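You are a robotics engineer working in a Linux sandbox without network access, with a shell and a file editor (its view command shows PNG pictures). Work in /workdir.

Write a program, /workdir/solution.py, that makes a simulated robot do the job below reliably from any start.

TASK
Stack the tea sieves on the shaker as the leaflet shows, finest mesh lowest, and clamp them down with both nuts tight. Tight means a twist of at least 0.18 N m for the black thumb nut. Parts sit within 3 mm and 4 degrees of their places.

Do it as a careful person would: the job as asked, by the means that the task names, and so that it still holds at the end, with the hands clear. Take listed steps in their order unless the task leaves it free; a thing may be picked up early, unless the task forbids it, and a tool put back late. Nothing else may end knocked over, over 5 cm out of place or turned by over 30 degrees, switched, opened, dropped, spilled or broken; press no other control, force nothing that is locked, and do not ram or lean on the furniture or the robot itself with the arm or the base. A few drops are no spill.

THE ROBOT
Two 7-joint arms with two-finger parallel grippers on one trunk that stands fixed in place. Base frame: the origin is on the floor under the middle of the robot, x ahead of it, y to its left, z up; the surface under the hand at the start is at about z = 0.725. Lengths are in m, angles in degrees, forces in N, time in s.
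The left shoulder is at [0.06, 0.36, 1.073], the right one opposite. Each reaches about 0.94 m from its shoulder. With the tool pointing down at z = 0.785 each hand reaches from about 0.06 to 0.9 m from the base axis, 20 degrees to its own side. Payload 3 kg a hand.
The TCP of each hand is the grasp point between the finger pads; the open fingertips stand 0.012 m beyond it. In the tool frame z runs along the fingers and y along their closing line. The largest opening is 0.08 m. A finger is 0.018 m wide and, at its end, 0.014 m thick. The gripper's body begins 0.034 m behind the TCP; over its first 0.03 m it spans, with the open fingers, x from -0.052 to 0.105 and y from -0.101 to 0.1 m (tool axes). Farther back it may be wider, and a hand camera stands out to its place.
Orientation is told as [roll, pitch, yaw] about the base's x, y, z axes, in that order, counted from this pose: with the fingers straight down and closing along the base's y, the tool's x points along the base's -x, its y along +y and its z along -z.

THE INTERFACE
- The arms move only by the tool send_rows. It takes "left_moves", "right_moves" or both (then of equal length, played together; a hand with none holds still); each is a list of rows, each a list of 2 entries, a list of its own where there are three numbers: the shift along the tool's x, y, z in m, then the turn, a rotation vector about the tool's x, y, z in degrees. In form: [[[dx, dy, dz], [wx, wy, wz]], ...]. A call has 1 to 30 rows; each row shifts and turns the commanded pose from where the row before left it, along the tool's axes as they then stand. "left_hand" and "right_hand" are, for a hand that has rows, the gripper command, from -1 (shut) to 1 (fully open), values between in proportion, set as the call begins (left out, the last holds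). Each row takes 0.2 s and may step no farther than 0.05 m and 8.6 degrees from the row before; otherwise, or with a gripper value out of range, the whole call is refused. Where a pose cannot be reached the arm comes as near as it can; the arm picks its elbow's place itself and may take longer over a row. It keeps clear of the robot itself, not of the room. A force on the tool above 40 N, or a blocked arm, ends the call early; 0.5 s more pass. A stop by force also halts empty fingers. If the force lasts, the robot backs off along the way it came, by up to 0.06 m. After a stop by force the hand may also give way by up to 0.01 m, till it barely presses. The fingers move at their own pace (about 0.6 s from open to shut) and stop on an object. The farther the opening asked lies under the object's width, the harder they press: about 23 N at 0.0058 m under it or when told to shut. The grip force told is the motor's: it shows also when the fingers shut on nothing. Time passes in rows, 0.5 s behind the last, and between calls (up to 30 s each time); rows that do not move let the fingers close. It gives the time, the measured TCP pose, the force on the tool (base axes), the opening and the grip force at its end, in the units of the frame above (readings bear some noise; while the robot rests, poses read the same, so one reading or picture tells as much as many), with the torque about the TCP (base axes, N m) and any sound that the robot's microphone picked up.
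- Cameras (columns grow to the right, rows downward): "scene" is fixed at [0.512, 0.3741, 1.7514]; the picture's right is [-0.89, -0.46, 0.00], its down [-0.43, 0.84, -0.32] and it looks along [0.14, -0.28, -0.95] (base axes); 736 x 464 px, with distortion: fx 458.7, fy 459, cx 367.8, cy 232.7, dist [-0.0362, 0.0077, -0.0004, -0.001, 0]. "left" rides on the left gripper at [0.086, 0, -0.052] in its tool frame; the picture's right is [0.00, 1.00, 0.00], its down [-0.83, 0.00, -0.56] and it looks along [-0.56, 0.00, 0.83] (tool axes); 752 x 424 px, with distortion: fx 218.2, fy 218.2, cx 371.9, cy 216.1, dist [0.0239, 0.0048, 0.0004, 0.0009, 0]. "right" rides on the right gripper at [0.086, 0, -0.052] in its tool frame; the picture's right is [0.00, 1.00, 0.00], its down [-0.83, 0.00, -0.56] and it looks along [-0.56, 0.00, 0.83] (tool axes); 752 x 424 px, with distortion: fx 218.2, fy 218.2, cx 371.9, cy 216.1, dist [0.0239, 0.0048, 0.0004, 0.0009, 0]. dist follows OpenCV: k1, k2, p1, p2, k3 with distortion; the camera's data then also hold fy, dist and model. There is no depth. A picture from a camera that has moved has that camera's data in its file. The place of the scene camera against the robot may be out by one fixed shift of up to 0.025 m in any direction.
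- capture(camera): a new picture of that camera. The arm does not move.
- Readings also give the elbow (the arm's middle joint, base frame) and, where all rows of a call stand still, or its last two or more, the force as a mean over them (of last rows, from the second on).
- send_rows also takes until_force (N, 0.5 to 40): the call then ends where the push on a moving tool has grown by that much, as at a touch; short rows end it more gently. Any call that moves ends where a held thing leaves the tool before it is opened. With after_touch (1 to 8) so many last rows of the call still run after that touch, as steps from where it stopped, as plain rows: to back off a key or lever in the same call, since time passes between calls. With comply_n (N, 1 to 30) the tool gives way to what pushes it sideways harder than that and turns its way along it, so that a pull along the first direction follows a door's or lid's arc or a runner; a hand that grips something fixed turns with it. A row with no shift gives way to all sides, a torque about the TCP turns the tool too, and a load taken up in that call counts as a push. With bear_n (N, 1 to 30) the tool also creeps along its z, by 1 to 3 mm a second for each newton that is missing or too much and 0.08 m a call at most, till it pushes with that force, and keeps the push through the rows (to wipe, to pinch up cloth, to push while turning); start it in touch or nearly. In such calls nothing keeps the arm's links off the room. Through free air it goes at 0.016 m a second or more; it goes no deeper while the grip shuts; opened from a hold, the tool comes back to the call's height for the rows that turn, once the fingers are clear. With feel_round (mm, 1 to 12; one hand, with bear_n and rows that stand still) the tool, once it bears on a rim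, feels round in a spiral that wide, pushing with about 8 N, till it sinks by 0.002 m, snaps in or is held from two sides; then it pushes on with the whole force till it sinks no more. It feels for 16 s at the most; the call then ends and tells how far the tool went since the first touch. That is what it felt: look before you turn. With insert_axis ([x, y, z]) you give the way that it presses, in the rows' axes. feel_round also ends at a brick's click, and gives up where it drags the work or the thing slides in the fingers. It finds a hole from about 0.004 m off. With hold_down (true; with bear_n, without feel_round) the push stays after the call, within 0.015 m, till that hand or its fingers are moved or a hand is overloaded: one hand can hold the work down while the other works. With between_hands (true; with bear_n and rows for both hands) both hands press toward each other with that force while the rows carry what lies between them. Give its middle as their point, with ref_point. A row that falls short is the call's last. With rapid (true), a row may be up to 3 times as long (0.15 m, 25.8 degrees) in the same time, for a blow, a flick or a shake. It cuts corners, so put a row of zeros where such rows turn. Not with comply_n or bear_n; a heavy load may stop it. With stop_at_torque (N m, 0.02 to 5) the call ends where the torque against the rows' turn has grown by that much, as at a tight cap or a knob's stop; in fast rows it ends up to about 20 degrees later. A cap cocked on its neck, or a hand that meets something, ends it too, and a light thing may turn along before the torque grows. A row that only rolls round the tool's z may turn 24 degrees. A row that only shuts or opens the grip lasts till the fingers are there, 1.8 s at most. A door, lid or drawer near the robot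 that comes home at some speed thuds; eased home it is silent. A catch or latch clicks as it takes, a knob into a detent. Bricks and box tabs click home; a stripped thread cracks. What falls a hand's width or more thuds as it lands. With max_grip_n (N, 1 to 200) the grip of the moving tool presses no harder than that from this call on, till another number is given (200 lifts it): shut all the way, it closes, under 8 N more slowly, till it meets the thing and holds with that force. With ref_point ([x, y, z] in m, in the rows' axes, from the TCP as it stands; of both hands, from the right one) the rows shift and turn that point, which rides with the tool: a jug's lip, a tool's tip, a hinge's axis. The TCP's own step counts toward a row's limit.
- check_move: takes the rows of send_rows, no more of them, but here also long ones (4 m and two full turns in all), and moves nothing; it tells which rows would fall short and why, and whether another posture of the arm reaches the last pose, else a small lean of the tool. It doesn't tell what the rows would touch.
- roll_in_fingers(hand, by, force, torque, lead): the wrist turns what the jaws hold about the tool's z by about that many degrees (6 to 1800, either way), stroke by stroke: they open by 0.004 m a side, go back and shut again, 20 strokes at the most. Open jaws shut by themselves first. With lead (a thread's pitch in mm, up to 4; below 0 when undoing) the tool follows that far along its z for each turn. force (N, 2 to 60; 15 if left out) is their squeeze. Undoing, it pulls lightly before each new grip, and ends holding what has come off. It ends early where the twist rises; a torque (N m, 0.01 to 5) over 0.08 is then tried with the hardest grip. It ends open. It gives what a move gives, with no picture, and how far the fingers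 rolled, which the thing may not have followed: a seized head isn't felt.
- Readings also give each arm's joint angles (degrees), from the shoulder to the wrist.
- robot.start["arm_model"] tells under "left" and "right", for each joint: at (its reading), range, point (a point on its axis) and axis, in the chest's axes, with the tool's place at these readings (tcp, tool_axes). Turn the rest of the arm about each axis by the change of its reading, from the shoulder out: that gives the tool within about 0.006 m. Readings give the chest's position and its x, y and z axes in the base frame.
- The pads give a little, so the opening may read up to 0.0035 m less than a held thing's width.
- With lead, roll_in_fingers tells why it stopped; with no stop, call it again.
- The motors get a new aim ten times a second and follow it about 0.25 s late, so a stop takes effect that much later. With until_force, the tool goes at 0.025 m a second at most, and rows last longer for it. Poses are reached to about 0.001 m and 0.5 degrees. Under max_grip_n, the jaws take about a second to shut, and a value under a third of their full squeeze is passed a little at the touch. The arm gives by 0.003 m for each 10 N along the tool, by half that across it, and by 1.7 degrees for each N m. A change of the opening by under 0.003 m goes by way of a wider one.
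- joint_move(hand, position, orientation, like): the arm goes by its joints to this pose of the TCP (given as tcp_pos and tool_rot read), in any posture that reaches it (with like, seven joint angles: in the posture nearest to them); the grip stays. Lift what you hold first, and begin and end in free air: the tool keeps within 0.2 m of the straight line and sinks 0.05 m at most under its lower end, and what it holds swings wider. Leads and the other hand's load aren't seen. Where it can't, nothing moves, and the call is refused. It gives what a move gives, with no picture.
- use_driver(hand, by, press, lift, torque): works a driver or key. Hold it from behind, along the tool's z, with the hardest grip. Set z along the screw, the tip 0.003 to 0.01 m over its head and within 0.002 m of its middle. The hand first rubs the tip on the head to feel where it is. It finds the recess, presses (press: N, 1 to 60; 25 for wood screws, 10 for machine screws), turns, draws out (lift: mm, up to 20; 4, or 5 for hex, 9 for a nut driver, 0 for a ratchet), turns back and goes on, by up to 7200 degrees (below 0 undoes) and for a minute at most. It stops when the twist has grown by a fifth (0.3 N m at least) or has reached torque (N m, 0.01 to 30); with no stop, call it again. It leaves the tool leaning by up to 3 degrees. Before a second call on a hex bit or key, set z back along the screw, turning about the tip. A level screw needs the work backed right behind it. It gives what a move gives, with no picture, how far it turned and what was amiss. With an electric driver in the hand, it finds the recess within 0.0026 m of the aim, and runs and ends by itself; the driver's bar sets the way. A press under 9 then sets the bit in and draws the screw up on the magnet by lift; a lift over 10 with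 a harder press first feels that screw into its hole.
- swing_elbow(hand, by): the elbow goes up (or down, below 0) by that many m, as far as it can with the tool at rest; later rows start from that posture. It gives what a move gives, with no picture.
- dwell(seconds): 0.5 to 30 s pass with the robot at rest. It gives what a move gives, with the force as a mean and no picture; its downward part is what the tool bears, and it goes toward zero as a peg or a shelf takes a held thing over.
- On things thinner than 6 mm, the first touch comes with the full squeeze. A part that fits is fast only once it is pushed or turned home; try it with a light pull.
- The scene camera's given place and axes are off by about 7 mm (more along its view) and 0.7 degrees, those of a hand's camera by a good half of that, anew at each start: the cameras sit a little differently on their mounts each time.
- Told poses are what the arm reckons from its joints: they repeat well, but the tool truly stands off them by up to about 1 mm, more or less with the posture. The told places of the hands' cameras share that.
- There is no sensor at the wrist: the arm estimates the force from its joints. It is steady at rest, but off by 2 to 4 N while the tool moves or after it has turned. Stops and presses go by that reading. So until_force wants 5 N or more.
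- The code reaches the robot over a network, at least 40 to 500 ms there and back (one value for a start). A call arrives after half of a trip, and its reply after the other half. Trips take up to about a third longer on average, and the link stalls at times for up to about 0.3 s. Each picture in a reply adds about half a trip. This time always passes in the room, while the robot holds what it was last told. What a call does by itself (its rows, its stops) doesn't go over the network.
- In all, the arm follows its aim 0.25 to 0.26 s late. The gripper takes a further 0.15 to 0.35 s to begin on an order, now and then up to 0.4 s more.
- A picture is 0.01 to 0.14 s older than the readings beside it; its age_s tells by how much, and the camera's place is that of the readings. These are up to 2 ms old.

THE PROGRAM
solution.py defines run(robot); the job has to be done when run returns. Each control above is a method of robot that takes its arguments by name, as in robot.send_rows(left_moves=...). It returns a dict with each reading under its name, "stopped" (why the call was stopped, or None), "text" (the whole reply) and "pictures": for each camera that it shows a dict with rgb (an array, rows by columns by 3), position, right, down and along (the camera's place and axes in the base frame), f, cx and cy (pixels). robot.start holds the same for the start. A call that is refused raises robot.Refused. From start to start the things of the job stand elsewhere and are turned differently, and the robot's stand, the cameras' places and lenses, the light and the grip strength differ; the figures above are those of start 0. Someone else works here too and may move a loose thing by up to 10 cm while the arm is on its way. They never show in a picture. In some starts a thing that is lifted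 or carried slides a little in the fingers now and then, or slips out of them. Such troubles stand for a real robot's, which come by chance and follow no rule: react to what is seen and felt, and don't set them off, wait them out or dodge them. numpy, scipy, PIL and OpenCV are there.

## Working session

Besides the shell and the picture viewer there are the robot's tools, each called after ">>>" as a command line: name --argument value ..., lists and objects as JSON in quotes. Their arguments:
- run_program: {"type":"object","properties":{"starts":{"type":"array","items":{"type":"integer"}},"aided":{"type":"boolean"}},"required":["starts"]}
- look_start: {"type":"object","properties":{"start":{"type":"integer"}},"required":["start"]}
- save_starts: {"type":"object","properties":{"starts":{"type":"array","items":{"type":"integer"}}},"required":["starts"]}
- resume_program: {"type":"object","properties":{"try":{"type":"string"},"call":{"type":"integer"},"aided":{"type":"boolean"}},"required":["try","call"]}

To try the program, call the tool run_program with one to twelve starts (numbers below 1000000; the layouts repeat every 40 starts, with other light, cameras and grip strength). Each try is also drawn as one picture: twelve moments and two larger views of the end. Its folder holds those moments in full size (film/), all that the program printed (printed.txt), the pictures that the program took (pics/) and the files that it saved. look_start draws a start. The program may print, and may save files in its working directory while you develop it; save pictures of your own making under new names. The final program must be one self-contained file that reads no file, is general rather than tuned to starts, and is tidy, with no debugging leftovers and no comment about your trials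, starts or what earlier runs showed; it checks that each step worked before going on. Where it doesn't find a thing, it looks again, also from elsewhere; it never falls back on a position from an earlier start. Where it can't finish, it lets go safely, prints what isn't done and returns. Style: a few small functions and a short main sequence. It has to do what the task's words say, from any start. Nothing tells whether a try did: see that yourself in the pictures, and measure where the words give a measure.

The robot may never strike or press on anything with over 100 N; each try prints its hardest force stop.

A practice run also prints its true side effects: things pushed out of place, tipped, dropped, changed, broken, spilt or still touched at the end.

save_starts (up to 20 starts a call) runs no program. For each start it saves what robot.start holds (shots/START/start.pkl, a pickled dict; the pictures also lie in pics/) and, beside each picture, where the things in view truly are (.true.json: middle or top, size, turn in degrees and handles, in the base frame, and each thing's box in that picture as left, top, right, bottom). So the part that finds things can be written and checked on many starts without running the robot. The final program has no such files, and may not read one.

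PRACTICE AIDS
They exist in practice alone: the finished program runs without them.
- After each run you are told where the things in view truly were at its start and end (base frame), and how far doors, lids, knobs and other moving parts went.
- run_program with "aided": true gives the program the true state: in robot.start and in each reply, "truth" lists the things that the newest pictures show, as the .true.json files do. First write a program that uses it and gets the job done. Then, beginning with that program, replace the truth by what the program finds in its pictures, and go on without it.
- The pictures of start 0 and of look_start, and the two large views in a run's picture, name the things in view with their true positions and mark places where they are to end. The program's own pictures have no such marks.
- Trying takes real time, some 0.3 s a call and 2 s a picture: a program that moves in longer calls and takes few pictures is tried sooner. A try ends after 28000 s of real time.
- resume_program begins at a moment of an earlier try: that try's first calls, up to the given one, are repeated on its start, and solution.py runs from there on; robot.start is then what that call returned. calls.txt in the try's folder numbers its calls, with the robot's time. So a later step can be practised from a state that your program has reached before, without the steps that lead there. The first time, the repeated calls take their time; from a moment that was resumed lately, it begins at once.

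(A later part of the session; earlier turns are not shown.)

View /workdir/v/ends.png

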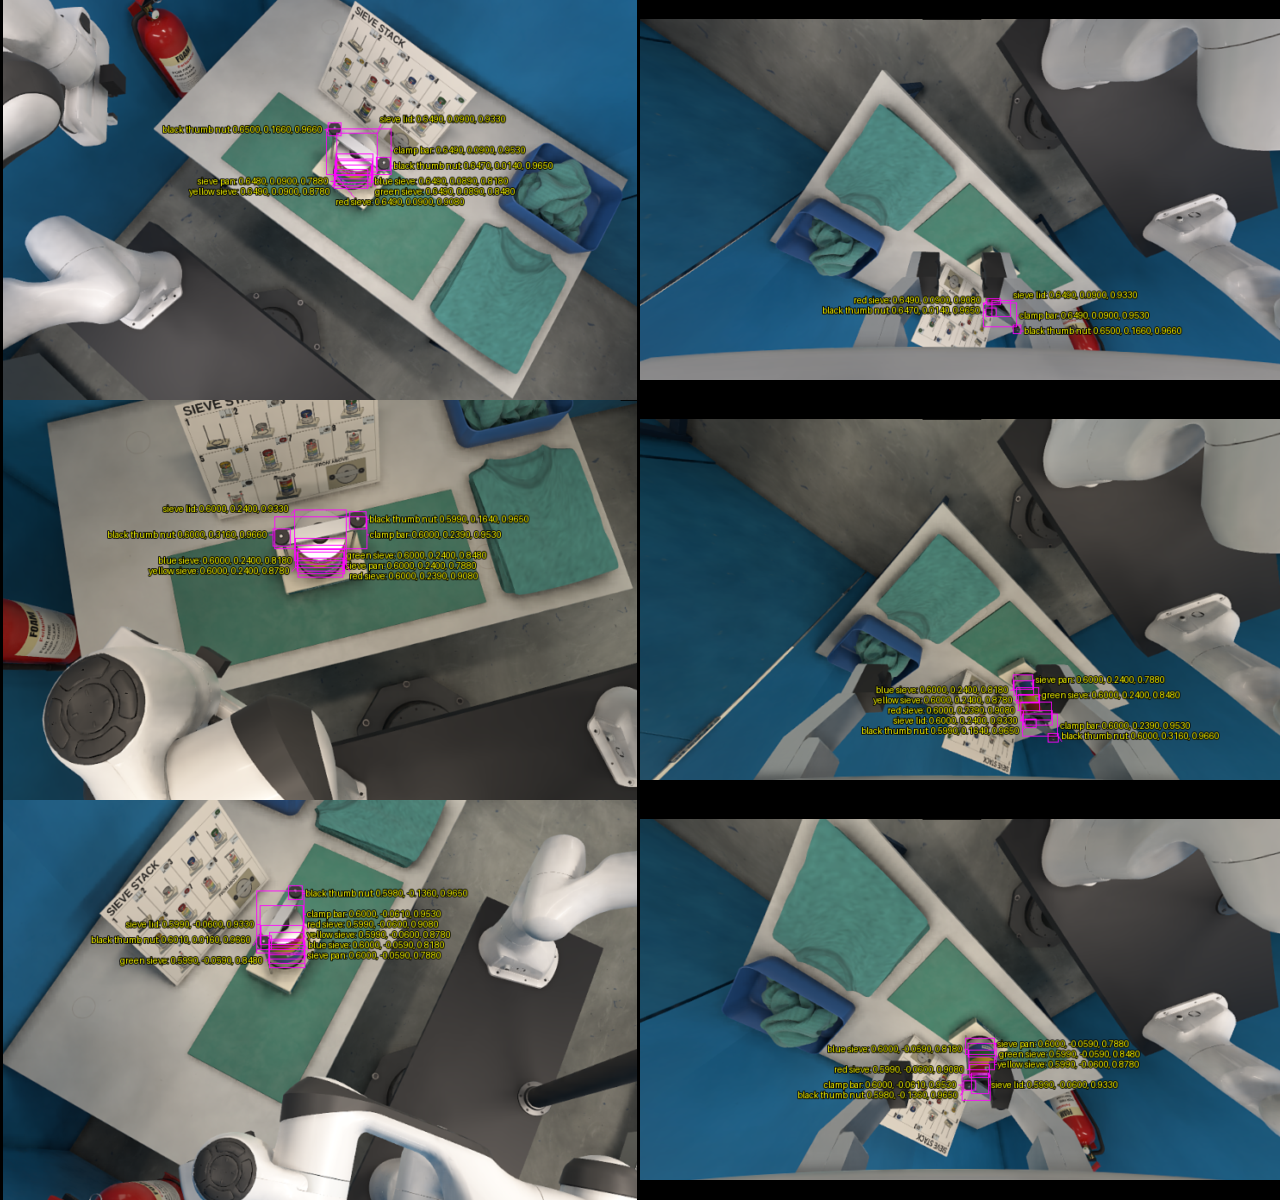

